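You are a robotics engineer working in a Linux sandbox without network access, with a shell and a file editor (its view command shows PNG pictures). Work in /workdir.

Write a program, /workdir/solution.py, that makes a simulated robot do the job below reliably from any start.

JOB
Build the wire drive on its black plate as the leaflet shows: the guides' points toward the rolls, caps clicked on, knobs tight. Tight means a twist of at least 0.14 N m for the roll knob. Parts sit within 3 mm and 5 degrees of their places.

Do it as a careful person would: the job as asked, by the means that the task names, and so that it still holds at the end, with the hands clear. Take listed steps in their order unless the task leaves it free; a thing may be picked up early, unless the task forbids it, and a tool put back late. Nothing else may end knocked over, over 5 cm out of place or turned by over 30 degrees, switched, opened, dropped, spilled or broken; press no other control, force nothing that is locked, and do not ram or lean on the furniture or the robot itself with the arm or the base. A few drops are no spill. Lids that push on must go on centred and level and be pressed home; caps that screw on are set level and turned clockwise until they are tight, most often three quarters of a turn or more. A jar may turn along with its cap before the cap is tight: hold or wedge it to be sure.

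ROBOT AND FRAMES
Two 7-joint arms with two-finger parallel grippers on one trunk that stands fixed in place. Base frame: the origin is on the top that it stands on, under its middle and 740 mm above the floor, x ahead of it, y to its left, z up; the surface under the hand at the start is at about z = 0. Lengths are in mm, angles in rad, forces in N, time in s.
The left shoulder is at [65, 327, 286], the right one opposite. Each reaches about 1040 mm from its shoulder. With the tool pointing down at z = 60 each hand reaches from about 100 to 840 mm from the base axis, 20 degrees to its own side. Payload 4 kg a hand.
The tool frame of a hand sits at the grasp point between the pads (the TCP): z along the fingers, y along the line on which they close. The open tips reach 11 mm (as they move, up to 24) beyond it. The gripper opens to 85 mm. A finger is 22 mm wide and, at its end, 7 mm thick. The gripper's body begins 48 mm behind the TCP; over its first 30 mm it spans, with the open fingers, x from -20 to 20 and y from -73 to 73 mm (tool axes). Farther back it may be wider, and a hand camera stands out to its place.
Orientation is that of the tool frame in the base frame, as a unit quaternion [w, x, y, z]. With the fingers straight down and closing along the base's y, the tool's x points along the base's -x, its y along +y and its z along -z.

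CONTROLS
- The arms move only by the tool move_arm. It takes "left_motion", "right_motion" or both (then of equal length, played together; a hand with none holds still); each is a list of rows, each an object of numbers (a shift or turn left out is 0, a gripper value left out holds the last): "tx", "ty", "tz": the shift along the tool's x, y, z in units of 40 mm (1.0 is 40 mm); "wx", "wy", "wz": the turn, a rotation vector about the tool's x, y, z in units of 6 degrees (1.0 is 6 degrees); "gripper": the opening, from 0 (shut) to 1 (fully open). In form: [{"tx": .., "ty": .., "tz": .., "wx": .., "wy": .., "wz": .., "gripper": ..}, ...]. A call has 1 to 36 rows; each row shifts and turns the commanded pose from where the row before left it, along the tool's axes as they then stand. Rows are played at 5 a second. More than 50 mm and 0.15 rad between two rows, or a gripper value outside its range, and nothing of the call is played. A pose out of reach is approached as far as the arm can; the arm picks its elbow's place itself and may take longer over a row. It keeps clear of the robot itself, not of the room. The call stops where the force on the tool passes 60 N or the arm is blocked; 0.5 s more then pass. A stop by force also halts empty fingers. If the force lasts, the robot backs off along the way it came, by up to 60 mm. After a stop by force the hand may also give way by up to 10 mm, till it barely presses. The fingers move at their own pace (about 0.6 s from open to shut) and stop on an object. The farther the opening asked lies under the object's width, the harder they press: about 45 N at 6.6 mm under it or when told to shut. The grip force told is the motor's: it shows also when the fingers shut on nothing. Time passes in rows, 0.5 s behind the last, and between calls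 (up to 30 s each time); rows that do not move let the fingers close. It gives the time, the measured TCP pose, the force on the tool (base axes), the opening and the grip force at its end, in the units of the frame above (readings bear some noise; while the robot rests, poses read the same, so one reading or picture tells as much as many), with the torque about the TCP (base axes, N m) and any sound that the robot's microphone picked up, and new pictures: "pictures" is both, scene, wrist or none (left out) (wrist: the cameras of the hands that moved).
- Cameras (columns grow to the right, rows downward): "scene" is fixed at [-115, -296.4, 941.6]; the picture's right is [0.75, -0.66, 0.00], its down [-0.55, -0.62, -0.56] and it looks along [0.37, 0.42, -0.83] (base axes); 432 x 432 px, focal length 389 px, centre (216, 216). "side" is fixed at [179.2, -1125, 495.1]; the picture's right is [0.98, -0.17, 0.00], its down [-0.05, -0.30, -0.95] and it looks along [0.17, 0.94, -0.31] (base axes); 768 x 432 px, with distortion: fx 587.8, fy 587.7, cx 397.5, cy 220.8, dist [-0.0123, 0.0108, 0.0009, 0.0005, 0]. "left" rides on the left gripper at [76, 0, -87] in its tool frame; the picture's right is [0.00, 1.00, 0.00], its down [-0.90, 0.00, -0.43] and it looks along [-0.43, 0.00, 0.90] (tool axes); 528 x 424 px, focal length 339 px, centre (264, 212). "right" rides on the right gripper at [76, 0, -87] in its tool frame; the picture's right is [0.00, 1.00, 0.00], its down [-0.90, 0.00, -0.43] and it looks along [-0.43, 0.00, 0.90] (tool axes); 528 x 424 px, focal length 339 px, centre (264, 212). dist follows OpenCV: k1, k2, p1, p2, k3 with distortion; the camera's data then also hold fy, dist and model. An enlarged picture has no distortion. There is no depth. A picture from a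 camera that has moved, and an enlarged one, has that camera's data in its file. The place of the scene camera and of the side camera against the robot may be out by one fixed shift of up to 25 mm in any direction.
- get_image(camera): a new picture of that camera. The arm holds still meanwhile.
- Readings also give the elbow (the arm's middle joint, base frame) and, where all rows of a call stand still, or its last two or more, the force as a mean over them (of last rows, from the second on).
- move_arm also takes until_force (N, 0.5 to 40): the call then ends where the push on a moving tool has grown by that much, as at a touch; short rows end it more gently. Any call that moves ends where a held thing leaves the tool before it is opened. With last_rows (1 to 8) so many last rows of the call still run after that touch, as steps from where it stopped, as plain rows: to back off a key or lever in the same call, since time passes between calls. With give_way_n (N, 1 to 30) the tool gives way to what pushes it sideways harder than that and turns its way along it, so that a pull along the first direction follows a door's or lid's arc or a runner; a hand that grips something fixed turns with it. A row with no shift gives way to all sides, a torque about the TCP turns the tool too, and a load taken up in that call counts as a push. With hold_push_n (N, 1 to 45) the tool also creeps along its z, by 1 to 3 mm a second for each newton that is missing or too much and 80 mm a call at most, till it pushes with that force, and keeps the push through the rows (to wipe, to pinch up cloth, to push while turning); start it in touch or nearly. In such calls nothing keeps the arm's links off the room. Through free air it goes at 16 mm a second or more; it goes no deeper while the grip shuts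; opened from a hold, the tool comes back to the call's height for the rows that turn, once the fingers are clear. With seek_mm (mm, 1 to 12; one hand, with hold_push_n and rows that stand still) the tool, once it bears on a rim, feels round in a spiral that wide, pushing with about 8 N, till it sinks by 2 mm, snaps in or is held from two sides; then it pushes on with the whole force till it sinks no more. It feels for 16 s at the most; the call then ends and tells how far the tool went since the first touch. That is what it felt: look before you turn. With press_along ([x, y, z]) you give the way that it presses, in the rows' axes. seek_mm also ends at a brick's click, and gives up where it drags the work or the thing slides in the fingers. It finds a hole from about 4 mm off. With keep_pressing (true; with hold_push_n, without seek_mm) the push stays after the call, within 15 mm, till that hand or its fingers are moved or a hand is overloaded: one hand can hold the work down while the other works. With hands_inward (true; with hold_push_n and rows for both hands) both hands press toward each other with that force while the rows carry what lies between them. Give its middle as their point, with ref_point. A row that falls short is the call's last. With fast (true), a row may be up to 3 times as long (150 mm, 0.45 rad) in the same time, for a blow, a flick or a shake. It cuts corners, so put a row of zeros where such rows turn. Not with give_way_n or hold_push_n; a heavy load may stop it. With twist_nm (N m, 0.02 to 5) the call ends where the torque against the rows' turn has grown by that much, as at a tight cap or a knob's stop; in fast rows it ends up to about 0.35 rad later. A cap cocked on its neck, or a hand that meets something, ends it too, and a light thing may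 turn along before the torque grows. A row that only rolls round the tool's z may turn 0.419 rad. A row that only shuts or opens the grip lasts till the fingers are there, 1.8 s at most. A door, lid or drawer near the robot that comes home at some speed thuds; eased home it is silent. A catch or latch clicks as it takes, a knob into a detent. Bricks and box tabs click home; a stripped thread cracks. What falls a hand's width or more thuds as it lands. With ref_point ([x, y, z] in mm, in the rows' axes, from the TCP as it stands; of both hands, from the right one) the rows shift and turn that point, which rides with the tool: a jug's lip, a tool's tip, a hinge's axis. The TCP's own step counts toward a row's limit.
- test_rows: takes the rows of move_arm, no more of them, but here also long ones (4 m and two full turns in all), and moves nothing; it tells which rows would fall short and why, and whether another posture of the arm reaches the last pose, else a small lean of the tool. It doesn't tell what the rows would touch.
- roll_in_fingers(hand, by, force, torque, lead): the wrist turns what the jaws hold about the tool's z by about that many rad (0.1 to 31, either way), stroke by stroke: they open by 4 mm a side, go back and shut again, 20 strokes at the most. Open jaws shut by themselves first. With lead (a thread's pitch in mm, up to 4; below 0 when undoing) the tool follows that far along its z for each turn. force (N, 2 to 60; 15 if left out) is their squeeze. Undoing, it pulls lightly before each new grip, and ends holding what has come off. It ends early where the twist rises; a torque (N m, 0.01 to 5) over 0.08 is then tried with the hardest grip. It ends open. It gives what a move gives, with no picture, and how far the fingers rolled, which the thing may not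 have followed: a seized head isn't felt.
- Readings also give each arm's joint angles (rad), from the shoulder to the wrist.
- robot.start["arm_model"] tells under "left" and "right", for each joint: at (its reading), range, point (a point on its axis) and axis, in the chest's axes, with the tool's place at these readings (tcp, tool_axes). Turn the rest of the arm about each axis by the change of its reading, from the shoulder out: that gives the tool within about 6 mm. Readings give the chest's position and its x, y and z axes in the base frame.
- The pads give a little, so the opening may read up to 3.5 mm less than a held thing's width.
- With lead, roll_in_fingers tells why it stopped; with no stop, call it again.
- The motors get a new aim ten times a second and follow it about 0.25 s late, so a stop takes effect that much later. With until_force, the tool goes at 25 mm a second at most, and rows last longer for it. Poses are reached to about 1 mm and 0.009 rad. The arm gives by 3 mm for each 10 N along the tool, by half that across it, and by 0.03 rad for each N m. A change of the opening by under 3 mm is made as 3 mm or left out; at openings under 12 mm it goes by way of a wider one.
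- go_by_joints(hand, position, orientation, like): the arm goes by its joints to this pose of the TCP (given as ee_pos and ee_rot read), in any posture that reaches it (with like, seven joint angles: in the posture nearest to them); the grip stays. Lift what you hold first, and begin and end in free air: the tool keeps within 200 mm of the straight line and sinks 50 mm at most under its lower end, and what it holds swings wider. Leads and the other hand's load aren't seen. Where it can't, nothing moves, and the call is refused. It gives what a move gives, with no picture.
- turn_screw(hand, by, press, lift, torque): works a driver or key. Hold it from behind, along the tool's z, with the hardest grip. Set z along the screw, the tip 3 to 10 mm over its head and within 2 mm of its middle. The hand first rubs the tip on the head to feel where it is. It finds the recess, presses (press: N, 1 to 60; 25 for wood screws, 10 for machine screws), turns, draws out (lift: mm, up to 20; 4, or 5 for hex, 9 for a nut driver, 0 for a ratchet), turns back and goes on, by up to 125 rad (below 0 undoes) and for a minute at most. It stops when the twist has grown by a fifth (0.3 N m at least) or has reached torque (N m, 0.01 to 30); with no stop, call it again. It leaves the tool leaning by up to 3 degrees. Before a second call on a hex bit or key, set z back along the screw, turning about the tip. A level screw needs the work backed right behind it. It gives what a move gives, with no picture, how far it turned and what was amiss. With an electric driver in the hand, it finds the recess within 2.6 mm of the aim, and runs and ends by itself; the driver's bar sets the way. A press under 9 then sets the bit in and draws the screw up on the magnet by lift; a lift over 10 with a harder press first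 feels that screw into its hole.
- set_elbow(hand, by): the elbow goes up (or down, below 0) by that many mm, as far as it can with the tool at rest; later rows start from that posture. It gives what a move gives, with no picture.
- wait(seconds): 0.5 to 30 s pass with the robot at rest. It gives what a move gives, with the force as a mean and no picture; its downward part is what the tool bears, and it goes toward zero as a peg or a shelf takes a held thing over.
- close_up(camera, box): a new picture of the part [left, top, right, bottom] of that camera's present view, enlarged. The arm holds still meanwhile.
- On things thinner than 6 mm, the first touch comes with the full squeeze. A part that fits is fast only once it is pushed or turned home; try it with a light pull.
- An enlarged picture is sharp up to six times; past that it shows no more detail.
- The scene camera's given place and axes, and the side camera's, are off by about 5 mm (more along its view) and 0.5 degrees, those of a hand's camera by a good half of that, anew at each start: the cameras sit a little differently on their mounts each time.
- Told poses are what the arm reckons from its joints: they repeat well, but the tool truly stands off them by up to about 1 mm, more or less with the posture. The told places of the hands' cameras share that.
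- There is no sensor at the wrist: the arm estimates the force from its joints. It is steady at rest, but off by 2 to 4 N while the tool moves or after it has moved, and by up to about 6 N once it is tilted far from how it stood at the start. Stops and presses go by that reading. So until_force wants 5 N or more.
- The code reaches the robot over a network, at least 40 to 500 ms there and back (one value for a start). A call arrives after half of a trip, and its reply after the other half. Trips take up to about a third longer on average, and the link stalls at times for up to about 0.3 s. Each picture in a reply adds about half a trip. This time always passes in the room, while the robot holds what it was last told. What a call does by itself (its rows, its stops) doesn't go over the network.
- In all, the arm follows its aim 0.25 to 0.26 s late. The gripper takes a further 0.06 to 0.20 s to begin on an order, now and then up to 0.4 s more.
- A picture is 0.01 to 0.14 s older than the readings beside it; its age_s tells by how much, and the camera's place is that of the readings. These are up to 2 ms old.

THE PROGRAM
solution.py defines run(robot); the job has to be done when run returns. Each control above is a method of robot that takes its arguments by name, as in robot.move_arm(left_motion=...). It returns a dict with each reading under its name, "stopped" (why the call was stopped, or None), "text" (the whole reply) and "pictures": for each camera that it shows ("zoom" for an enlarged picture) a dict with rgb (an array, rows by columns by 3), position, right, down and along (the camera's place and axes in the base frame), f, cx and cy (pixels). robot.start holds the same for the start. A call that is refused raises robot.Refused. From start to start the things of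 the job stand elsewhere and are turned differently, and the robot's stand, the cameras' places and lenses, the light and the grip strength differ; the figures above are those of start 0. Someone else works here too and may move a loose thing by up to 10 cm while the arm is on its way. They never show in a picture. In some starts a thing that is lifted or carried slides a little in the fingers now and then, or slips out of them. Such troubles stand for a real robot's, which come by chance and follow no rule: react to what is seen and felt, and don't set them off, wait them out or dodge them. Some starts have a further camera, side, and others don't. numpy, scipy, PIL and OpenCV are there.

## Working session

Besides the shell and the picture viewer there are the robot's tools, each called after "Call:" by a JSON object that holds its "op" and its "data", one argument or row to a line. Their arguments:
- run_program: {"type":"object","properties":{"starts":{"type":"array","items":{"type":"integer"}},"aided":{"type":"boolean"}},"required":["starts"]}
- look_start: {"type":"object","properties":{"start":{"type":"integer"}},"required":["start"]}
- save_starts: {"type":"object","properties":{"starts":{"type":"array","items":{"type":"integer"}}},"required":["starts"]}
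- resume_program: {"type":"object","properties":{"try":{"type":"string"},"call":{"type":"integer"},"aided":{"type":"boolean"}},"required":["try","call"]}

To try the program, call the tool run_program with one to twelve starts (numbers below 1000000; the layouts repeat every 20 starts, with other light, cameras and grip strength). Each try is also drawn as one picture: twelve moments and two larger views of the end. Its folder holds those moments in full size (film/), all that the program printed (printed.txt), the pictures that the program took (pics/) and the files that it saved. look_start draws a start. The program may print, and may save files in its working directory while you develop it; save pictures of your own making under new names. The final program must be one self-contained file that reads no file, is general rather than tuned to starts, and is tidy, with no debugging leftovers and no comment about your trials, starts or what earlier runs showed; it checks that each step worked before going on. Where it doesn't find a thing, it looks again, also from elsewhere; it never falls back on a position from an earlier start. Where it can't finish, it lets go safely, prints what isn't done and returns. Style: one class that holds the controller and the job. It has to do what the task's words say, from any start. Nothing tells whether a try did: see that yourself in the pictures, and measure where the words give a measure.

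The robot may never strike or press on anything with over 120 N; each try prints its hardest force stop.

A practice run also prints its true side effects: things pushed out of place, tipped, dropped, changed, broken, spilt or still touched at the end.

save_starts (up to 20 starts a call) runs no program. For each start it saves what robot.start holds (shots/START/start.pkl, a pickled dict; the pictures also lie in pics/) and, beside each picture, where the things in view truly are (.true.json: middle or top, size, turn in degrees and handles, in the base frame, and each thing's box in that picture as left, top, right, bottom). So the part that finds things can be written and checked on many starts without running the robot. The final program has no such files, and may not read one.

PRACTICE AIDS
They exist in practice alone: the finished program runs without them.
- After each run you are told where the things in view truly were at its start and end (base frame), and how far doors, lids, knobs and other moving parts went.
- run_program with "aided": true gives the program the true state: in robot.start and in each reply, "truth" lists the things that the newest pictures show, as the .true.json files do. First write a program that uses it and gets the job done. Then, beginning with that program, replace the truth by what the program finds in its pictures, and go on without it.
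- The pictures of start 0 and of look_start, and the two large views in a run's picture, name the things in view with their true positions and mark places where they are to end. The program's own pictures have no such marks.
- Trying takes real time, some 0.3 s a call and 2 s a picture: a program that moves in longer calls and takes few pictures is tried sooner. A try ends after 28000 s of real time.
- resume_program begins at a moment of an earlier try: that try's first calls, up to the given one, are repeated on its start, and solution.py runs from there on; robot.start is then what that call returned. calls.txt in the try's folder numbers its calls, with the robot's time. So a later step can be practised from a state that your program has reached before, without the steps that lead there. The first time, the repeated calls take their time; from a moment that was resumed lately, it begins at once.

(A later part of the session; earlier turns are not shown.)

```bash
cd /workdir; cat src/b_vision.py
```

```text
# ---------------------------------------------------------------- pictures

def camera_axes(picture):
    return Rotation.from_matrix(np.array([picture["right"], picture["down"], picture["along"]]).T).as_matrix()


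def project(view, points):
    local = (np.asarray(points, float) - view.origin) @ view.axes
    return view.centre + view.f * local[..., :2] / np.maximum(local[..., 2:], 1.0)


def cast(view, pixels, height):
    """Where the rays through these pixels meet the level plane at this height."""
    flat = (np.asarray(pixels, float) - view.centre) / view.f
    rays = np.concatenate([flat, np.ones(flat.shape[:-1] + (1,))], -1) @ view.axes.T
    return view.origin + rays * (height - view.origin[2]) / np.minimum(rays[..., 2:], -0.05)


def remounted(view, mount):
    """The view with its camera shifted (mm) and turned (rad) in its own axes."""
    return SimpleNamespace(**{**vars(view), "origin": view.origin + view.axes @ mount[:3],
                              "axes": view.axes @ Rotation.from_rotvec(mount[3:]).as_matrix()})


def reframed(view, origin, axes):
    """The view in the frame that has this origin and these axes."""
    return SimpleNamespace(**{**vars(view), "origin": (view.origin - origin) @ axes, "axes": axes.T @ view.axes})


def lookup(image, pixels):
    """The image's values at these pixels, zero outside of it."""
    u, v = np.floor(pixels[..., 0]).astype(int), np.floor(pixels[..., 1]).astype(int)
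    inside = (u >= 0) & (u < image.shape[1]) & (v >= 0) & (v < image.shape[0])
    values = image[np.where(inside, v, 0), np.where(inside, u, 0)]
    return values * (inside if image.ndim == 2 else inside[..., None])


def shadow_of(view, *solids):
    """Mask of the pixels that convex solids, given by their corners, cover."""
    mask = np.zeros(view.rgb.shape[:2], np.uint8)
    for corners in solids:
        if ((corners - view.origin) @ view.axes[:, 2]).max() > 10:
            pixels = np.clip(project(view, corners) - 0.5, -3e4, 3e4)
            cv2.fillConvexPoly(mask, cv2.convexHull(np.round(pixels * 8).astype(np.int32)), 1, shift=3)
    return mask > 0


def grown(mask, pixels):
    size = 2 * max(1, int(round(pixels))) + 1
    return cv2.dilate(mask.astype(np.uint8), cv2.getStructuringElement(cv2.MORPH_ELLIPSE, (size, size))) > 0


def colour_masks(view):
    """Sorts the pixels by colour, against the table top's colour in this very picture."""
    log = np.log(cv2.GaussianBlur(view.rgb.astype(np.float32), (0, 0), 0.7) + 8)
    warm, tan, light = log[..., 0] - log[..., 1], log[..., 1] - log[..., 2], log.mean(2)
    table = (tan > 0.16) & (tan < 0.6) & (warm > -0.03) & (warm < 0.33) & (light > 4.1)
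    if table.sum() < 500:
        table = np.ones_like(table)
    for spread in (0.15, 0.08):
        near = np.hypot(warm - np.median(warm[table]), tan - np.median(tan[table])) < spread
        table = table & near if (table & near).any() else table
    warm, tan, light = (x - np.median(x[table]) for x in (warm, tan, light))
    golden = (abs(warm) < 0.28) & (tan > 0.11)
    masks = {
        "table": (np.hypot(warm, tan) < 0.095) & (light > -0.9),
        "green": (warm < -0.35) & (tan > -0.15),
        "blue": (warm < -0.12) & (tan < -0.42),
        "red": (warm > 0.35) & (tan < 0.05 + 0.25 * warm),
        "orange": (warm > 0.28) & (tan > 0.05 + 0.25 * warm),
        "yellow": golden & (tan > 0.42 - 0.35 * light),
        "brass": golden & (tan < 0.42 - 0.35 * light),
    }
    vivid = masks["green"] | masks["blue"] | masks["red"]
    halo = grown(cv2.morphologyEx(vivid.astype(np.uint8), cv2.MORPH_OPEN, np.ones((3, 3))), 2)
    grey = ((tan < -0.075) | (light < -0.9)) & (abs(warm + 0.07) < 0.25) & (tan < 0.25) & ~halo
    gleam = cv2.morphologyEx(light, cv2.MORPH_TOPHAT, np.ones((45, 45))) * (grey & (light > -0.2))
    white = gleam > np.maximum(0.13, 0.4 * ndimage.maximum_filter(gleam, 35))
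    slope = np.linalg.norm([cv2.Sobel(log, -1, *order) / 8 for order in ((1, 0), (0, 1))], axis=(0, 3))
    return SimpleNamespace(light=light, slope=slope, grey=grey, white=white, **masks)


def blobs(mask):
    """The mask's patches, with their holes filled."""
    solid = ndimage.binary_fill_holes(cv2.morphologyEx(mask.astype(np.uint8), cv2.MORPH_CLOSE, np.ones((3, 3))))
    solid = cv2.morphologyEx(solid.astype(np.uint8), cv2.MORPH_OPEN, np.ones((3, 3)))
    count, labels, stats, _ = cv2.connectedComponentsWithStats(solid, connectivity=4)
    return [labels == label for label in range(1, count) if stats[label, cv2.CC_STAT_AREA] > 40]


def middle_of(mask):
    moments = cv2.moments(mask.astype(np.uint8), True)
    return np.array([moments["m10"], moments["m01"]]) / max(moments["m00"], 1) + 0.5


def outline_of(view, name, foot):
    """The pixels that show a part's colour: of the middle guide only the top, as its sides mirror the table."""
    if name == "middle guide":
        return shadow_of(view, cylinder_corners(foot + 40.5 * UP, 7.4, 1.5))
    return shadow_of(view, *(cylinder_corners(foot, *cylinder) for cylinder in KINDS[name].body))


def match_part(view, blob, name):
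    """Where a part of this kind would stand to give this patch, and how well it would (0 to 1)."""
    colours, middle = view.colours, middle_of(blob)
    foot = cast(view, middle, 0.4 * KINDS[name].body[-1][1]) * [1, 1, 0]
    scale = scale_at(view, foot)
    if view.origin[2] < 0.75 * np.linalg.norm((foot - view.origin)[:2]) or not 90 < blob.sum() / scale ** 2 < 4500:
        return foot, 0.0
    for _ in range(3):
        outline = outline_of(view, name, foot)
        seen = outline & ~view.hidden
        if not seen.any():
            return foot, 0.0
        foot = foot + cast(view, middle, 0) - cast(view, middle_of(seen), 0)
    rim = grown(outline, 9 * scale) & ~grown(outline, 3 * scale) & ~view.hidden
    whole_border = grown(blob, 1) & grown(~blob, 1)
    border = whole_border & ~grown(view.hidden, 2)
    light, brass = np.median(colours.light[blob]), colours.brass & ("guide" in name)
    points = brass[shadow_of(view, cylinder_corners(foot + 14 * UP, 20, 6))].sum() / scale ** 2
    telling = {"knob": light < -0.6, "roll gear": light > -1.3, "middle guide": 12 < points < 220}.get(name, True)
    if not (telling and rim.any() and border.any()) or np.percentile(colours.slope[border], 35) < 0.03:
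        return foot, 0.0
    overlap = (blob & seen).sum() / (blob | seen).sum()
    around = (colours.table | brass)[rim].mean()
    return foot, overlap * min(1.0, around / 0.7) * (border.sum() / whole_border.sum()) ** 0.5


def loose_parts(view):
    """The parts that stand on the table in a view: (kind, foot, score) for each."""
    found, best = [], []
    for colour in sorted({kind.colour for kind in KINDS.values()}):
        for blob in blobs(getattr(view.colours, colour) & ~view.hidden):
            found += [(name, *match_part(view, blob, name)) for name in KINDS if KINDS[name].colour == colour]
    for name, foot, score in sorted(found, key=lambda candidate: -candidate[2]):
        if score > 0.5 and all(np.linalg.norm(foot - other[1]) > 28 for other in best):
            best.append((name, foot, score))
    return best


def find_plate(views):
    """The plate's rough frame, from its dark top and white arrow, or None."""
    step = 2.0
    xs, ys = np.arange(40, 720, step), np.arange(-480, 480, step)
    grid = np.stack([*np.meshgrid(xs, ys), np.full((len(ys), len(xs)), PLATE_TOP)], -1)
    dark, seen, light = (np.zeros(grid.shape[:2], np.float32) for _ in range(3))
    for view in views:
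        pixels, free = project(view, grid), ~view.fingers
        dark += lookup(view.colours.grey & (view.colours.light < -0.25) & free, pixels)
        light += lookup(view.colours.light * free, pixels)
        seen += lookup(free, pixels)
    evidence, light = (2 * dark - seen) / np.maximum(seen, 1), light / np.maximum(seen, 1)
    local = np.stack(np.meshgrid(*[np.arange(-75, 76) * step] * 2), -1)
    best = (0.0, None)
    for yaw in range(0, 180, 2):
        outside = (abs(local @ turned("z", yaw)[:2, :2]) - [100, 70]).max(-1)
        inner, rim = outside < 0, (outside > 0) & (outside < 22)
        match = cv2.filter2D(evidence, -1, (inner / inner.sum() - rim / rim.sum()).astype(np.float32))
        row, column = np.unravel_index(match.argmax(), match.shape)
        if match[row, column] > best[0]:
            best = (match[row, column], (xs[column], ys[row], yaw))
    if best[0] < 0.7:
        return None
    x, y, yaw = best[1]
    light = ndimage.maximum_filter(light, 5)
    arrow = np.array([(u, ARROW[0][1]) for u in range(44, 76, 2)])

    def arrow_light(angle):
        return lookup(light, (arrow @ turned("z", angle)[:2, :2].T + [x - xs[0], y - ys[0]]) / step + 0.5).mean()

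    return np.array([x, y, PLATE_TOP, wrapped(max((yaw, yaw + 180), key=arrow_light))])


def find_leaflet(views, plate):
    """The leaflet's frame: origin in the middle of its lower edge, y away from its reader."""
    half, back, top = LEAFLET
    slope = np.array([0, back, top]) / np.hypot(back, top)
    paper = [(u, 0, 0) + slope * s for u in np.linspace(4 - half, half - 4, 30) for s in (3, 6)]
    paper += [(u * (half - 4), 0, 0) + slope * s for u in (-1, 1) for s in range(15, 200, 15)]
    table = [(u, -v, 0) for u in np.linspace(-half, half, 30) for v in (4, 9)]
    table += [(u * (half + 6), 0, 0) + slope * s for u in (-1, 1) for s in range(0, 50, 4)]
    maps = []
    for view in views:
        white = view.colours.grey & (view.colours.light > -0.3)
        contrast = (white.astype(np.float32) - view.colours.table) * ~view.fingers
        maps.append(cv2.GaussianBlur(contrast, (0, 0), 1.5))
    points, signs = np.array(paper + table), np.r_[np.ones(len(paper)), -np.ones(len(table))]
    best = np.array([*placed(plate, [0, 165, 0])[:2], plate[3]])
    for steps, counts in (((7, 14, 2.5), (11, 7, 6)), ((2, 3, 0.6), (4, 5, 4))):
        shifts = np.array(list(itertools.product(*(np.arange(-n, n + 1) * s for s, n in zip(steps[:2], counts)))))
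        options = []
        for yaw in best[2] + np.arange(-counts[2], counts[2] + 1) * steps[2]:
            spots = points @ turned("z", yaw).T + np.c_[best[:2] + shifts, np.zeros(len(shifts))][:, None]
            score = sum(lookup(m, project(view, spots)) @ signs for m, view in zip(maps, views))
            options.append((score.max(), *(best[:2] + shifts[score.argmax()]), yaw))
        best = np.array(max(options)[1:])
    return np.array([*best[:2], 0.0, best[2]])


# ------------------------------------------------- fitting edges to pictures
# An edge model takes the camera's place in the thing's own frame and gives
# points on the edges that show from there, with the edges' directions.

def line(start, end, count, trim=0.12):
    start, end = np.array(start, float), np.array(end, float)
    points = start + np.linspace(trim, 1 - trim, count)[:, None] * (end - start)
    return points, np.tile(unit(end - start), (count, 1))


def polygon(corners, z, counts, trim=0.12):
    ends = zip(corners, [*corners[1:], corners[0]], itertools.cycle(counts))
    return [line((*a, z), (*b, z), count, trim) for a, b, count in ends]


def arc(radius, z, count, middle=0.0, span=360.0):
    angles = np.radians(middle + span * ((np.arange(count) + 0.5) / count - 0.5))
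    c, s, zero = np.cos(angles), np.sin(angles), np.zeros(count)
    return np.c_[radius * c, radius * s, zero + z], np.c_[-s, c, zero]


def lip(radius, z, bevel, count, eye):
    """A top's chamfered edge (bevel below 0 in a bore): the chamfer's middle where it shows."""
    points, directions = arc(1.0, 0.0, count)
    shown = 0.25 + 0.25 * np.sign(bevel) * points @ unit(eye * [1, 1, 0])
    return points * (radius + shown * bevel)[:, None] + np.outer(z - shown * abs(bevel), UP), directions


def rounded(edge, radius, eye):
    """The outline of a rod of this radius round an edge that runs anticlockwise."""
    points, directions = edge
    return points + radius * unit(np.cross(directions, eye - points)), directions


def flanks(radius, low, high, eye, count):
    """The two straight sides of an upright cylinder."""
    spread = np.degrees(np.arccos(min(1.0, radius / max(np.linalg.norm(eye[:2]), 1e-6))))
    feet = [turned("z", heading(eye) + side * spread)[:, 0] * radius for side in (-1, 1)]
    return [line(foot + low * UP, foot + high * UP, count) for foot in feet]


def plate_edges(eye):
    edges = polygon(ARROW, 0.3, (6, 2, 10, 2, 10, 2, 6), 0.25)
    corners = [(95.9, -65.9), (95.9, 65.9), (-95.9, 65.9), (-95.9, -65.9)]
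    for points, directions in polygon(corners, -3.8, (22, 30), 0.04):
        facing = np.cross(directions[0], UP) @ (eye - points[0]) > 0
        edges.append(rounded((points - facing * 4.55 * UP, directions), 4.1, eye))
    return edges


def guide_edges(name, eye):
    a, b = KINDS[name].width / 2, KINDS[name].width / 2 - 1
    corners = [(a, -b), (a, b), (-a, b), (-a, -b)]
    facing = [eye[0] > a, eye[1] > b, eye[0] < -a, eye[1] < -b]
    edges = []
    for k, (points, directions) in enumerate(polygon(corners, 41, (12,), 0.05)):
        if facing[k]:
            edges.append((points + 0.7 * (np.cross(directions, UP) + UP), directions))
            edges.append(rounded((points[[0, 1, -2, -1]] - 40 * UP, directions[:4]), 1, eye))
        else:
            edges.append(rounded((points, directions), 1, eye))
        if facing[k] != facing[k - 1]:
            for low, high, count in ((25, 41, 8), (1, 11, 5)):
                ends = [(*corners[k], low), (*corners[k], high)]
                edges.append(rounded(line(*ends[::-1 if facing[k] else 1], count), 1, eye))
    return edges


def nozzle_edges(name, eye):
    """The flanks of a guide's point, along +x, and of the thick fitting opposite."""
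    face, edges = KINDS[name].width / 2 + 1, []
    for start, end, radii in ((face + 1, face + 5, (3.25, 3.25)), (face + 7, face + 16, (3.0, 1.1)),
                              (-face - 1, -face - 10, (6, 6))):
        if eye[0] * np.sign(start) > -25:
            aside = unit(np.cross([1, 0, 0], eye - 17 * UP))
            edges += [line([start, 0, 17] + side * radii[0] * aside, [end, 0, 17] + side * radii[1] * aside, 8)
                      for side in (1, -1)]
    return edges


def part_edges(name, eye):
    near = heading(eye)
    if name.endswith("gear"):
        square = polygon([(5.75, -5.75), (5.75, 5.75), (-5.75, 5.75), (-5.75, -5.75)], 24, (14,))
        bore = square if name == "drive gear" else [lip(6.8, 24, -0.5, 50, eye)]
        return [*bore, lip(10.48, 24, 0.5, 40, eye), *flanks(11, 12, 23, eye, 6)]
    if name.endswith("roll"):
        return [lip(19.53, 13, 0.5, 60, eye), lip(11.8, 13, -0.5, 40, eye), arc(20, 0.5, 20, near, 120)]
    if name == "cap":
        return [rounded(arc(11.3, 12.8, 44, near + 180, 190), 2.2, eye), arc(13.4, 0.2, 36, near, 150)]
    if name == "knob":
        return [arc(3.3, 27.7, 30), arc(12.05, 27.6, 50), arc(13.9, 0.4, 26, near, 140)]
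    return guide_edges(name, eye)


def pose_axes(pose):
    """The axes of a thing's pose (x, y, z, yaw, tilt about x, tilt about y)."""
    return turned("x", pose[4]) @ turned("y", pose[5]) @ turned("z", pose[3])


def edge_points(view, model, pose):
    edges = model((view.origin - pose[:3]) @ pose_axes(pose))
    return tuple(np.vstack(column) for column in zip(*edges))


def traced(view, edges, pose):
    """The pixels of a thing's edge points, and the edges' normals there."""
    axes = pose_axes(pose)
    pixels = project(view, edges[0] @ axes.T + pose[:3])
    along = unit(project(view, (edges[0] + 0.1 * edges[1]) @ axes.T + pose[:3]) - pixels)
    return pixels, np.c_[-along[:, 1], along[:, 0]]


def scale_at(view, point):
    """Pixels for each mm at this point."""
    return view.f / ((point[:3] - view.origin) @ view.axes[:, 2])


def smoothed(view, pixels):
    return cv2.GaussianBlur(np.log(view.rgb.astype(np.float32) + 14), (0, 0), max(pixels, 0.7))


def nearest_edges(image, pixels, normals, reach):
    """How far along each normal the clearest edge lies, and how clear it is."""
    offsets = np.linspace(-reach, reach, 41)
    samples = (pixels[:, None] + normals[:, None] * offsets[:, None] - 0.5).astype(np.float32)
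    profile = cv2.remap(image, samples[..., 0], samples[..., 1], cv2.INTER_LINEAR, borderMode=cv2.BORDER_REPLICATE)
    gap = int(np.clip(round(10 / reach), 1, 5))
    slope = np.linalg.norm(profile[:, 2 * gap:] - profile[:, :-2 * gap], axis=2) / (gap * reach / 10)
    offsets = offsets[gap:-gap]
    peak = (slope * np.exp(-0.5 * (offsets / reach) ** 2)).argmax(1)
    height = slope[np.arange(len(peak)), peak]
    crest = np.maximum(slope - 0.8 * height[:, None], 0) * (abs(offsets - offsets[peak, None]) < 0.4 * reach)
    inside = ((pixels > 3) & (pixels < np.array(image.shape[1::-1]) - 3)).all(1)
    height = height * inside * (peak > 0) * (peak < len(offsets) - 1)
    return (crest * offsets).sum(1) / (crest.sum(1) + 1e-9), height


def fit_edges(views, model, guess, spread, reaches, blur):
    """Fits a thing's pose to its edges in the views.

    guess and spread hold the pose's six numbers and may go on with six for the
    camera's mount; a spread of zero holds a number fixed. Gives the numbers and the
    share of the edge points in sight that the pictures bear out.
    """
    guess, spread = (np.r_[x, np.zeros(12 - len(x))] for x in (guess, spread))
    free, state = np.flatnonzero(spread), guess.copy()
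    images = [smoothed(view, blur * scale_at(view, guess)) for view in views]

    def misfit(numbers, matches):
        return np.concatenate([((traced(remounted(view, numbers[6:]), edges, numbers)[0] - found) * normals).sum(1)
                               / scale for view, edges, found, normals, scale in matches])

    for reach in reaches:
        matches, weights, in_sight = [], [], 0
        for view, image in zip(views, images):
            seen_from, scale = remounted(view, state[6:]), scale_at(view, state)
            edges = edge_points(seen_from, model, state)
            pixels, normals = traced(seen_from, edges, state)
            offsets, clear = nearest_edges(image, pixels, normals, max(reach * scale, 2.0))
            visible = lookup(~view.fingers, pixels)
            in_sight += visible.sum()
            clear = clear * max(1.0, blur * scale) * visible
            matches.append((view, edges, pixels + normals * offsets[:, None], normals, scale))
            weights.append(np.where(clear > 0.025, clear / (clear + 0.05), 0))
        weights, noise = np.concatenate(weights), reach / 4
        for _ in range(3):
            errors = misfit(state, matches)
            slopes = np.stack([(misfit(state + np.eye(12)[k] * spread[k] * 1e-3, matches) - errors) * 1e3
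                               for k in free], 1)
            trust = weights / (1 + (errors / noise) ** 2) / (4 * noise) ** 2
            pull = slopes.T @ (trust * errors) + (state - guess)[free] / spread[free]
            state[free] -= spread[free] * np.linalg.solve(slopes.T * trust @ slopes + np.eye(len(free)), pull)
    borne_out = (abs(misfit(state, matches)) < 0.45) & (weights > 0)
    return state, borne_out.sum() / max(in_sight, 0.3 * len(weights))


def search_edges(view, model, poses, reach):
    """The pose, of these shifted level by up to reach, that lays a thing's edges best on the picture."""
    scale = scale_at(view, poses[0])
    image = smoothed(view, 0.45 * scale)
    dx, dy = (cv2.Sobel(image, -1, *order) * ~view.fingers[..., None] * scale / 8 for order in ((1, 0), (0, 1)))
    tensor = np.stack([(dx * dx).sum(2), (dx * dy).sum(2), (dy * dy).sum(2)], -1)
    steps = [np.linspace(-limit, limit, 2 * int(limit / 0.6) + 1) for limit in reach]
    shifts = np.array(list(itertools.product(*steps, [0])))
    best = (-1.0, None)
    for pose in poses:
        edges = edge_points(view, model, pose)
        normals = traced(view, edges, pose)[1]
        values = lookup(tensor, project(view, edges[0] @ pose_axes(pose).T + pose[:3] + shifts[:, None]))
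        across = np.maximum((values * np.c_[normals[:, 0] ** 2, 2 * normals.prod(1), normals[:, 1] ** 2]).sum(-1), 0)
        along = np.maximum(values[..., 0] + values[..., 2] - across, 0)
        strength = np.maximum(np.sqrt(across) - np.sqrt(along), 0)
        scores = (strength / (strength + 0.15)).mean(1)
        if scores.max() > best[0]:
            best = (scores.max(), pose + np.r_[shifts[scores.argmax()], 0, 0, 0])
    return best[1]


def fit_part(view, name, guess, spread):
    """Fits a part's pose to an enlarged picture; a round part's yaw stays as it is."""
    spread = np.array(spread, float) * [1, 1, 1, KINDS[name].period > 0, 1, 1]
    pose, share = fit_edges([view], partial(part_edges, name), guess, spread, (1.5, 0.9, 0.6, 0.6), 0.15)
    return pose[:6], share


def measure_standing(view, name, foot):
    """The pose of a part that stands near this spot, and the share of its edges that show."""
    poses = [np.r_[foot, yaw, 0, 0] for yaw in range(0, min(KINDS[name].period, 180) + 1, 6)]
    guess = search_edges(view, partial(part_edges, name), poses, (7.2, 7.2))
    pose, share = fit_part(view, name, guess, [2, 2, 0.5, 5, 0, 0])
    if KINDS[name].period == 360:
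        pose = search_edges(view, partial(nozzle_edges, name), [pose, pose + [0, 0, 0, 180, 0, 0]], (0, 0))
    return pose, share


def measure_held(view, name, gripped):
    """The pose of a part in the fingers, in a view in the upright hand's frame: as gripped, slid down or tipped."""
    model, twist, up = partial(part_edges, name), 0 if "guide" in name else 4, pose_axes(gripped)[:, 2]
    pose, share = fit_part(view, name, gripped, [1, 0.5, 0.3, twist, 0, 0.3])
    lower = [gripped - np.r_[drop * up, 0, 0, 0] for drop in np.arange(1.5, 15, 0.75)]
    slid, slid_share = fit_part(view, name, search_edges(view, model, lower, (0, 0.6)), [0.15, 0.5, 2, twist, 0, 1])
    stayed = abs(pose[0] - gripped[0]) < 1.2 and share > slid_share - 0.15
    if not stayed and share < slid_share + 0.15:
        pose, share = slid, slid_share
    if share < 0.7:
        pivot = (KINDS[name].tips[0] + 5) * up
        askew = [gripped + np.r_[pivot - turned("y", tilt) @ pivot, 0, 0, tilt] for tilt in range(-36, 37, 3)]
        tipped = fit_part(view, name, search_edges(view, model, askew, (6, 0.6)), [1, 0.5, 1.5, twist, 0, 3])
        if tipped[1] > max(share + 0.15, 0.7):
            return tipped
    return pose, share


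def measure_on_place(view, name, foot, yaw, heights):
    """The pose of a part that sits at one of these heights over a spot, and the share of its edges that show."""
    poses = [np.r_[foot + height * UP, yaw, 0, 0] for height in heights]
    guess = search_edges(view, partial(part_edges, name), poses, (1.8, 1.8))
    return fit_part(view, name, guess, [1, 1, 0.7, 3, *[0 if len(poses) == 1 else 5] * 2])
```

```bash
cd /workdir; sed -n 1,330p src/c_job.py
```

```text
# ------------------------------------------------------------------ the job

class WireDriveBuilder:
    """The robot, what is known of the table, and the steps of the job.

    A step that fails raises RuntimeError with the reason.
    """

    def __init__(self, robot):
        self.robot = robot
        self.reading = robot.start
        self.plate = self.leaflet = None  # frames (x, y, z, yaw)
        self.loose = []                   # the parts seen on the table
        self.duds = []                    # the spots where a closer look found no part
        self.barred = []                  # the grips that a hand couldn't get to
        self.built = []                   # the places that are filled
        self.hand = None                  # the hand at work; the other one is parked
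        self.hold = None
        self.unsettled = None             # the place on which a part may have been left, not home
        self.sounds = ""                  # what was heard while the latest part went in
        self.mount = {hand: np.zeros(6) for hand in SIDES}
        self.camera = {}                  # each hand camera's axes in the tool's frame
        self.lever = {}                   # and its place from the TCP, in its own axes
        for hand in SIDES:
            picture, (at, axes) = robot.start["pictures"][hand], self.tool(hand)
            self.camera[hand] = axes.T @ camera_axes(picture)
            self.lever[hand] = (picture["position"] - at) @ camera_axes(picture)

    # ---- readings

    def tool(self, hand=None):
        at, rotation = (self.reading[f"{hand or self.hand}_ee_{key}"] for key in ("pos", "rot"))
        return np.array(at, float), Rotation.from_quat(np.roll(rotation, -1)).as_matrix()

    def pose(self):
        at, axes = self.tool()
        yaw = heading(axes[:, 1]) - 90
        pose = Pose(at, yaw, heading((turned("z", -yaw) @ -axes[:, 2])[[2, 0]]))
        winding = 180 - np.degrees(self.reading[self.hand + "_joint angles"][6])
        wound = heading(wrist_of(self.hand, pose)) + SIDES[self.hand] * winding
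        return pose._replace(yaw=wound + wrapped(yaw - wound))

    def opening(self):
        return self.reading[self.hand + "_width"]

    # ---- room to move

    def distances(self, points, skip=None):
        """How far each point is from the nearest thing on the table."""
        posts = list(ROBOT_FEET)
        for part in self.loose:
            kind = KINDS[part.name]
            if part is not skip:
                posts += [(*part.foot[:2], *c) for c in kind.body + (((kind.reach, 23),) if "guide" in part.name else ())]
        for place in PLACES:
            x, y, z = placed(self.plate, place[2:5])
            if place in self.built:
                posts += [(x, y, radius, z + top) for radius, top in KINDS[place.kind].body]
            elif "gear" in place.kind:
                posts.append((x, y, 6, PLATE_TOP + place.entry))
        posts = np.array(posts, float)
        aside = [np.hypot(points[:, :1] - posts[:, 0], points[:, 1:2] - posts[:, 1]) - posts[:, 2]]
        above = [points[:, 2:] - posts[:, 3]]
        local = (points - self.plate[:3]) @ turned("z", self.plate[3])
        aside.append((abs(local) - HOUSING[1])[:, :2].max(1, keepdims=True))
        above.append(local[:, 2:] - HOUSING[1][2])
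        radius, level, end = MOTOR
        aside.append(abs(local[:, 1:2]) - end + 60 * (local[:, 1:2] < 0))
        above.append(np.hypot(local[:, :1], np.maximum(local[:, 2:] - level, 0)) - radius)
        half, back, top = LEAFLET
        x, y, z = ((points - self.leaflet[:3]) @ turned("z", self.leaflet[3])).T[..., None]
        aside.append(np.maximum(abs(x) - half, y - 1.45 * back) - 3)
        above.append(np.maximum((z * back - y * top) / np.hypot(back, top), z - top) - 3)
        aside, above = np.hstack(aside), np.hstack(above)
        outside = np.hypot(np.maximum(aside, 0), np.maximum(above, 0))
        return (outside + np.minimum(np.maximum(aside, above), 0)).min(1)

    def room(self, poses, opening, skip=None, laden=False):
        """The least gap that the hand, and if laden its part, leaves at any of these poses."""
        balls = hand_balls(opening)
        if laden:
            reach = KINDS[self.hold.name].reach
            up = tool_axes(0, self.hold.lean)[2]
            rim = cylinder_corners(np.zeros(3), reach - 5, 0)[::2] @ tool_axes(0, self.hold.lean)
            balls = np.vstack([balls, np.c_[self.hold.foot + rim + 5 * up, np.full(len(rim), 5)]])
        centres = np.vstack([pose.at + balls[:, :3] @ tool_axes(pose.yaw, pose.lean).T for pose in poses])
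        behind_leaflet = self.leaflet[0] + 1.6 * LEAFLET[1] - centres[:, 0]
        gaps = np.min([self.distances(centres, skip), centres[:, 2] + 12, behind_leaflet], axis=0)
        return (gaps - np.tile(balls[:, 3], len(poses))).min()

    # ---- moving

    def rows(self, path):
        at, axes = self.tool()
        rows = []
        for pose in path:
            goal = tool_axes(pose.yaw, pose.lean)
            step = np.r_[(pose.at - at) @ axes / 40, Rotation.from_matrix(axes.T @ goal).as_rotvec(degrees=True) / 6]
            rows.append(dict(zip(("tx", "ty", "tz", "wx", "wy", "wz"), step.tolist())))
            at, axes = pose.at, goal
        return rows

    def play(self, rows, **options):
        self.reading = self.robot.move_arm(**{self.hand + "_motion": rows}, **options)
        self.sounds += self.reading.get("heard") or ""

    def follow(self, path, **options):
        """Plays a path and lets the arm settle; tells whether it got to the end."""
        for first in range(0, len(path), 34):
            self.play(self.rows(path[first:first + 34]) + [{"tz": 0}] * 2, **options)
            if self.reading["stopped"] or "out of reach" in self.reading["text"]:
                break
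        return not self.reading["stopped"] and np.linalg.norm(self.tool()[0] - path[-1].at) < 8

    def glide(self, goal, **options):
        return self.follow(in_steps([self.pose(), goal]), **options)

    def creep(self, pose, start, end):
        """Goes in short rows from one height over a pose to another; tells whether nothing was in the way."""
        count = min(int(abs(end - start) / 0.8), 34)
        return self.follow([raised(pose, z) for z in np.linspace(start, end, count + 1)[1:]], until_force=5)

    def set_opening(self, width):
        self.play([{"gripper": float(np.clip(width / 85, 0, 1))}])

    def swing(self, goal):
        """Goes by the joints, high over the table, and arrives with the elbow up."""
        if self.pose().at[2] < HIGH - 20:
            self.glide(lifted(self.hand, self.pose(), HIGH))
        goal, side = lifted(self.hand, goal, HIGH), SIDES[self.hand]
        azimuth = heading(wrist_of(self.hand, goal))
        like = np.radians([-side * azimuth, 10, 0, 95, 0, 75, 180 - side * (goal.yaw - azimuth)])
        orientation = np.roll(Rotation.from_matrix(tool_axes(goal.yaw, goal.lean)).as_quat(), 1)
        try:
            self.reading = self.robot.go_by_joints(hand=self.hand, position=goal.at.tolist(),
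                                                   orientation=orientation.tolist(), like=like.tolist())
        except self.robot.Refused:
            self.follow(route(self.hand, self.pose(), goal, HIGH))

    def way_to(self, goal):
        """The lowest route to the goal that keeps clear of things."""
        start = self.pose()
        room = partial(self.room, opening=self.opening(), laden=self.hold is not None)
        wanted = min(15, room([start]) - 1, room([goal]) - 1)
        routes = [route(self.hand, start, goal, height) for height in (0, 130, 165, 210, 270, HIGH)]
        return max(routes, key=lambda path: min(wanted, room(in_between([start, *path]))))

    def travel(self, goal):
        """Takes the hand through free air to the goal; tells whether it got there."""
        across = turned("z", heading(wrist_of(self.hand, self.pose())))[:, 1]
        if self.pose().at[2] > HIGH - 20:
            self.swing(goal)
        elif abs(across @ (self.reading[self.hand + "_elbow"] - SHOULDER[self.hand])) > 90:
            self.reading = self.robot.set_elbow(hand=self.hand, by=200)
        if self.follow(self.way_to(goal)):
            return True
        if self.reading["stopped"]:
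            return False
        self.swing(goal)
        return self.follow(self.way_to(goal))

    def park(self):
        self.swing(Pose(np.array([250.0, 540.0 * SIDES[self.hand], HIGH]), 180.0 * SIDES[self.hand], 0.0))

    def use(self, hand):
        if hand != self.hand:
            self.park()
            self.hand = hand

    # ---- looking

    def view_of(self, picture):
        at, tool = self.tool()
        axes = camera_axes(picture)
        view = SimpleNamespace(rgb=picture["rgb"], origin=at + axes @ self.lever[self.hand], axes=axes,
                               f=picture["f"], centre=np.array([picture["cx"], picture["cy"]], float))
        view = remounted(view, self.mount[self.hand])
        view.fingers = shadow_of(view, *(solid @ tool.T + at for solid in finger_solids(self.opening() - 1.5)))
        return view

    def look(self):
        """A picture of the hand's camera; what it shows goes into the list of loose parts."""
        view = self.view_of(self.robot.get_image(camera=self.hand)["pictures"][self.hand])
        view.fingers = grown(view.fingers, 2 if self.mount[self.hand].any() else 14)
        if self.hold:
            at, axes = self.tool()
            kind = KINDS[self.hold.name]
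            corners = cylinder_corners(-3 * UP, kind.reach + 3, kind.body[-1][1] + 6) @ tool_axes(0, self.hold.lean)
            view.fingers |= shadow_of(view, (corners + self.hold.foot) @ axes.T + at)
        view.colours = colour_masks(view)
        if self.leaflet is not None:
            self.take_stock(view)
        return view

    def zoom(self, view, point, span):
        """An enlarged picture, about span mm high, round this point of the present view."""
        size = np.array(view.rgb.shape[1::-1], float)
        half = size / np.clip(size[1] / (span * scale_at(view, point)), 1.2, 6) / 2
        middle = np.clip(project(view, point), half, size - half)
        box = np.r_[middle - half, middle + half].tolist()
        return self.view_of(self.robot.close_up(camera=self.hand, box=box)["pictures"]["zoom"])

    def view_pose(self, point, distance, yaw, lean):
        """The hand's pose that has this point straight ahead of its camera."""
        ahead = self.camera[self.hand] @ (self.lever[self.hand] + [0, 0, distance])
        return Pose(point - tool_axes(yaw, lean) @ ahead, yaw, lean)

    def take_stock(self, view):
        half, back, top = LEAFLET
        radius, level, end = MOTOR
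        motor = cylinder_corners(np.array([0, level, 0]), radius, end)[:, [0, 2, 1]]
        solids = [placed(self.plate, box_corners(*HOUSING) * 1.02), placed(self.plate, motor)]
        solids += [cylinder_corners(placed(self.plate, place[2:5]), KINDS[place.kind].reach, KINDS[place.kind].body[-1][1])
                   for place in self.built]
        solids.append(placed(self.leaflet, [(x, *yz) for x in (-half, half) for yz in ((0, 0), (back, top), (1.4 * back, 0))]))
        solids += [cylinder_corners(np.array([x, y, 0]), radius, min(top, view.origin[2] - 40))
                   for x, y, radius, top in ROBOT_FEET]
        view.hidden = view.fingers | grown(shadow_of(view, *solids), 2)
        view.hidden[[0, -1]] = view.hidden[:, [0, -1]] = True
        for part in list(self.loose):
            outline = outline_of(view, part.name, part.foot)
            if outline.any() and not view.hidden[outline].any():
                zone = grown(outline, min(part.error * scale_at(view, part.foot), 30))
                if (view.hidden | ~view.colours.table)[zone].sum() < 0.2 * outline.sum():
                    self.forget(part)
        for name, foot, score in loose_parts(view):
            misled = score < 0.75 and any(np.linalg.norm(foot - spot) < 25 for spot in self.duds)
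            if misled or not (-70 < foot[0] < 760 and abs(foot[1]) < 720):
                continue
            error = 0.012 * np.linalg.norm(foot - view.origin) / score ** 3
            part = next((p for p in self.loose if np.linalg.norm(p.foot - foot) < 28), None)
            if part is None:
                part = SimpleNamespace(votes=Counter(), foot=foot, error=error, yaw=None)
                self.loose.append(part)
            elif error < part.error or np.linalg.norm(part.foot - foot) > error + part.error + 4:
                part.foot, part.error = foot, error
            part.votes[name] += 1 / error
            part.name = part.votes.most_common(1)[0][0]

    def forget(self, part):
        self.loose = [other for other in self.loose if other is not part]

    def scan(self, x, y, yaw):
        """A picture from high above this spot."""
        self.swing(self.view_pose(np.array([x, y, 0.0]), 460, yaw, 25))
        self.play([{"gripper": 1}] * 2)
        return self.look()

    def survey(self):
        """Finds the plate, the leaflet and the parts, and learns how the cameras sit."""
        for self.hand in SIDES:
            self.glide(raised(self.pose(), 70))
            self.park()
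        views = {hand: [] for hand in SIDES}
        for spots in SCANS:
            for hand, side in reversed(SIDES.items()):
                self.use(hand)
                views[hand] += [self.scan(x, side * y, side * yaw) for x, y, yaw in spots]
            self.plate = find_plate(sum(views.values(), []))
            if self.plate is not None:
                break
        else:
            raise RuntimeError("the plate is nowhere to be seen")
        self.leaflet = find_leaflet(sum(views.values(), []), self.plate)
        for hand in SIDES:
            self.use(hand)
            self.calibrate()
        self.loose = []
        for hand in SIDES:
            for view in views[hand]:
                self.take_stock(remounted(view, self.mount[hand]))

    def calibrate(self):
        """Sees the plate from all sides, which tells its place apart from the camera's mount."""
        views = []
        for yaw in yaws_for(self.hand, self.plate[:3], 90, self.plate[3] + 45)[::SIDES[self.hand]]:
            aside = 40 if len(views) % 2 else -40
            pose = Pose(self.plate[:3] + turned("z", yaw) @ [12, aside, 160], yaw, 0.0)
            if ease(self.hand, pose) > 0 and self.travel(pose):
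                self.reading = self.robot.wait(seconds=0.5)
                views.append(self.look())
        if len(views) < 2:
            raise RuntimeError(f"the {self.hand} hand can't get round the plate")
        spread = [10, 10, 0, 5, 0, 0, 3, 3, 3, 0.01, 0.01, 0.01]
        state, share = fit_edges(views, plate_edges, self.plate, spread, (9, 6, 4, 2.5, 1.5, 1), 0.2)
        if share < 0.45:
            raise RuntimeError("the plate doesn't look as it should")
        self.plate, self.mount[self.hand] = state[:4], state[6:]

    # ---- picking up

    def grip_at(self, part, hand, yaw, lean):
        """The grip on a part from this side, or None; where room is short, it opens less and takes it higher up."""
        kind, options = KINDS[part.name], []
        lengthwise = "guide" in part.name and part.yaw is not None and abs(wrapped(yaw - part.yaw, 180)) > 45
        width = kind.width + 2 * lengthwise
        for tips, play in zip(kind.tips, (10, 5)):
            pose = grip_pose(part.foot + tips * UP, width, yaw, lean)
            slack = min(ease(hand, pose), ease(hand, raised(pose, HOVER)))
            if slack < 0 or any(same_grip(grip, hand, pose) for grip in self.barred):
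                break
            room = self.room([raised(pose, z) for z in (0, 15, 35, HOVER)], width + play, part)
            merit = 7 * min(room, 2.5) + min(room, 9) + min(slack, 60) / 15 - 1.2 * (10 - play) - part.error / 10
            merit -= np.linalg.norm(wrist_of(hand, pose)[:2]) / 400 + 8 * (lean != 0) + 3 * (lean < 0) + abs(lean) / 5
            merit -= min(abs(yaw - self.pose().yaw), 60) / 60 if hand == self.hand else 1
            if room > -2:
                options.append(Grip(merit, part, hand, pose, width, width + play))
            if room > 2.5:
                break
        return best_of(options)

    def grip_on(self, part, hands=SIDES):
        """The best grip on a part, or None; the hand leans only where it has to."""
        square, best = "guide" in part.name and part.yaw is not None, None
        for lean in LEANS:
            best = best_of([best] + [self.grip_at(part, hand, yaw, lean) for hand in hands for yaw in
                                     (yaws_for(hand, part.foot, 90, part.yaw) if square else yaws_for(hand, part.foot, 15))])
            if best and best.merit > 19:
                break
        return best

    def inspect(self, part):
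        """Measures the part under the hand; tells whether it is what it was taken for."""
        view = self.look()
        close = self.zoom(view, part.foot + KINDS[part.name].body[-1][1] / 2 * UP, 2 * KINDS[part.name].reach + 22)
        alike = [name for name in KINDS if KINDS[name].colour == KINDS[part.name].colour]
        share, name, pose = max(((share, name, pose) for name in alike
                                 for pose, share in [measure_standing(close, name, part.foot)]), key=lambda r: r[0])
```

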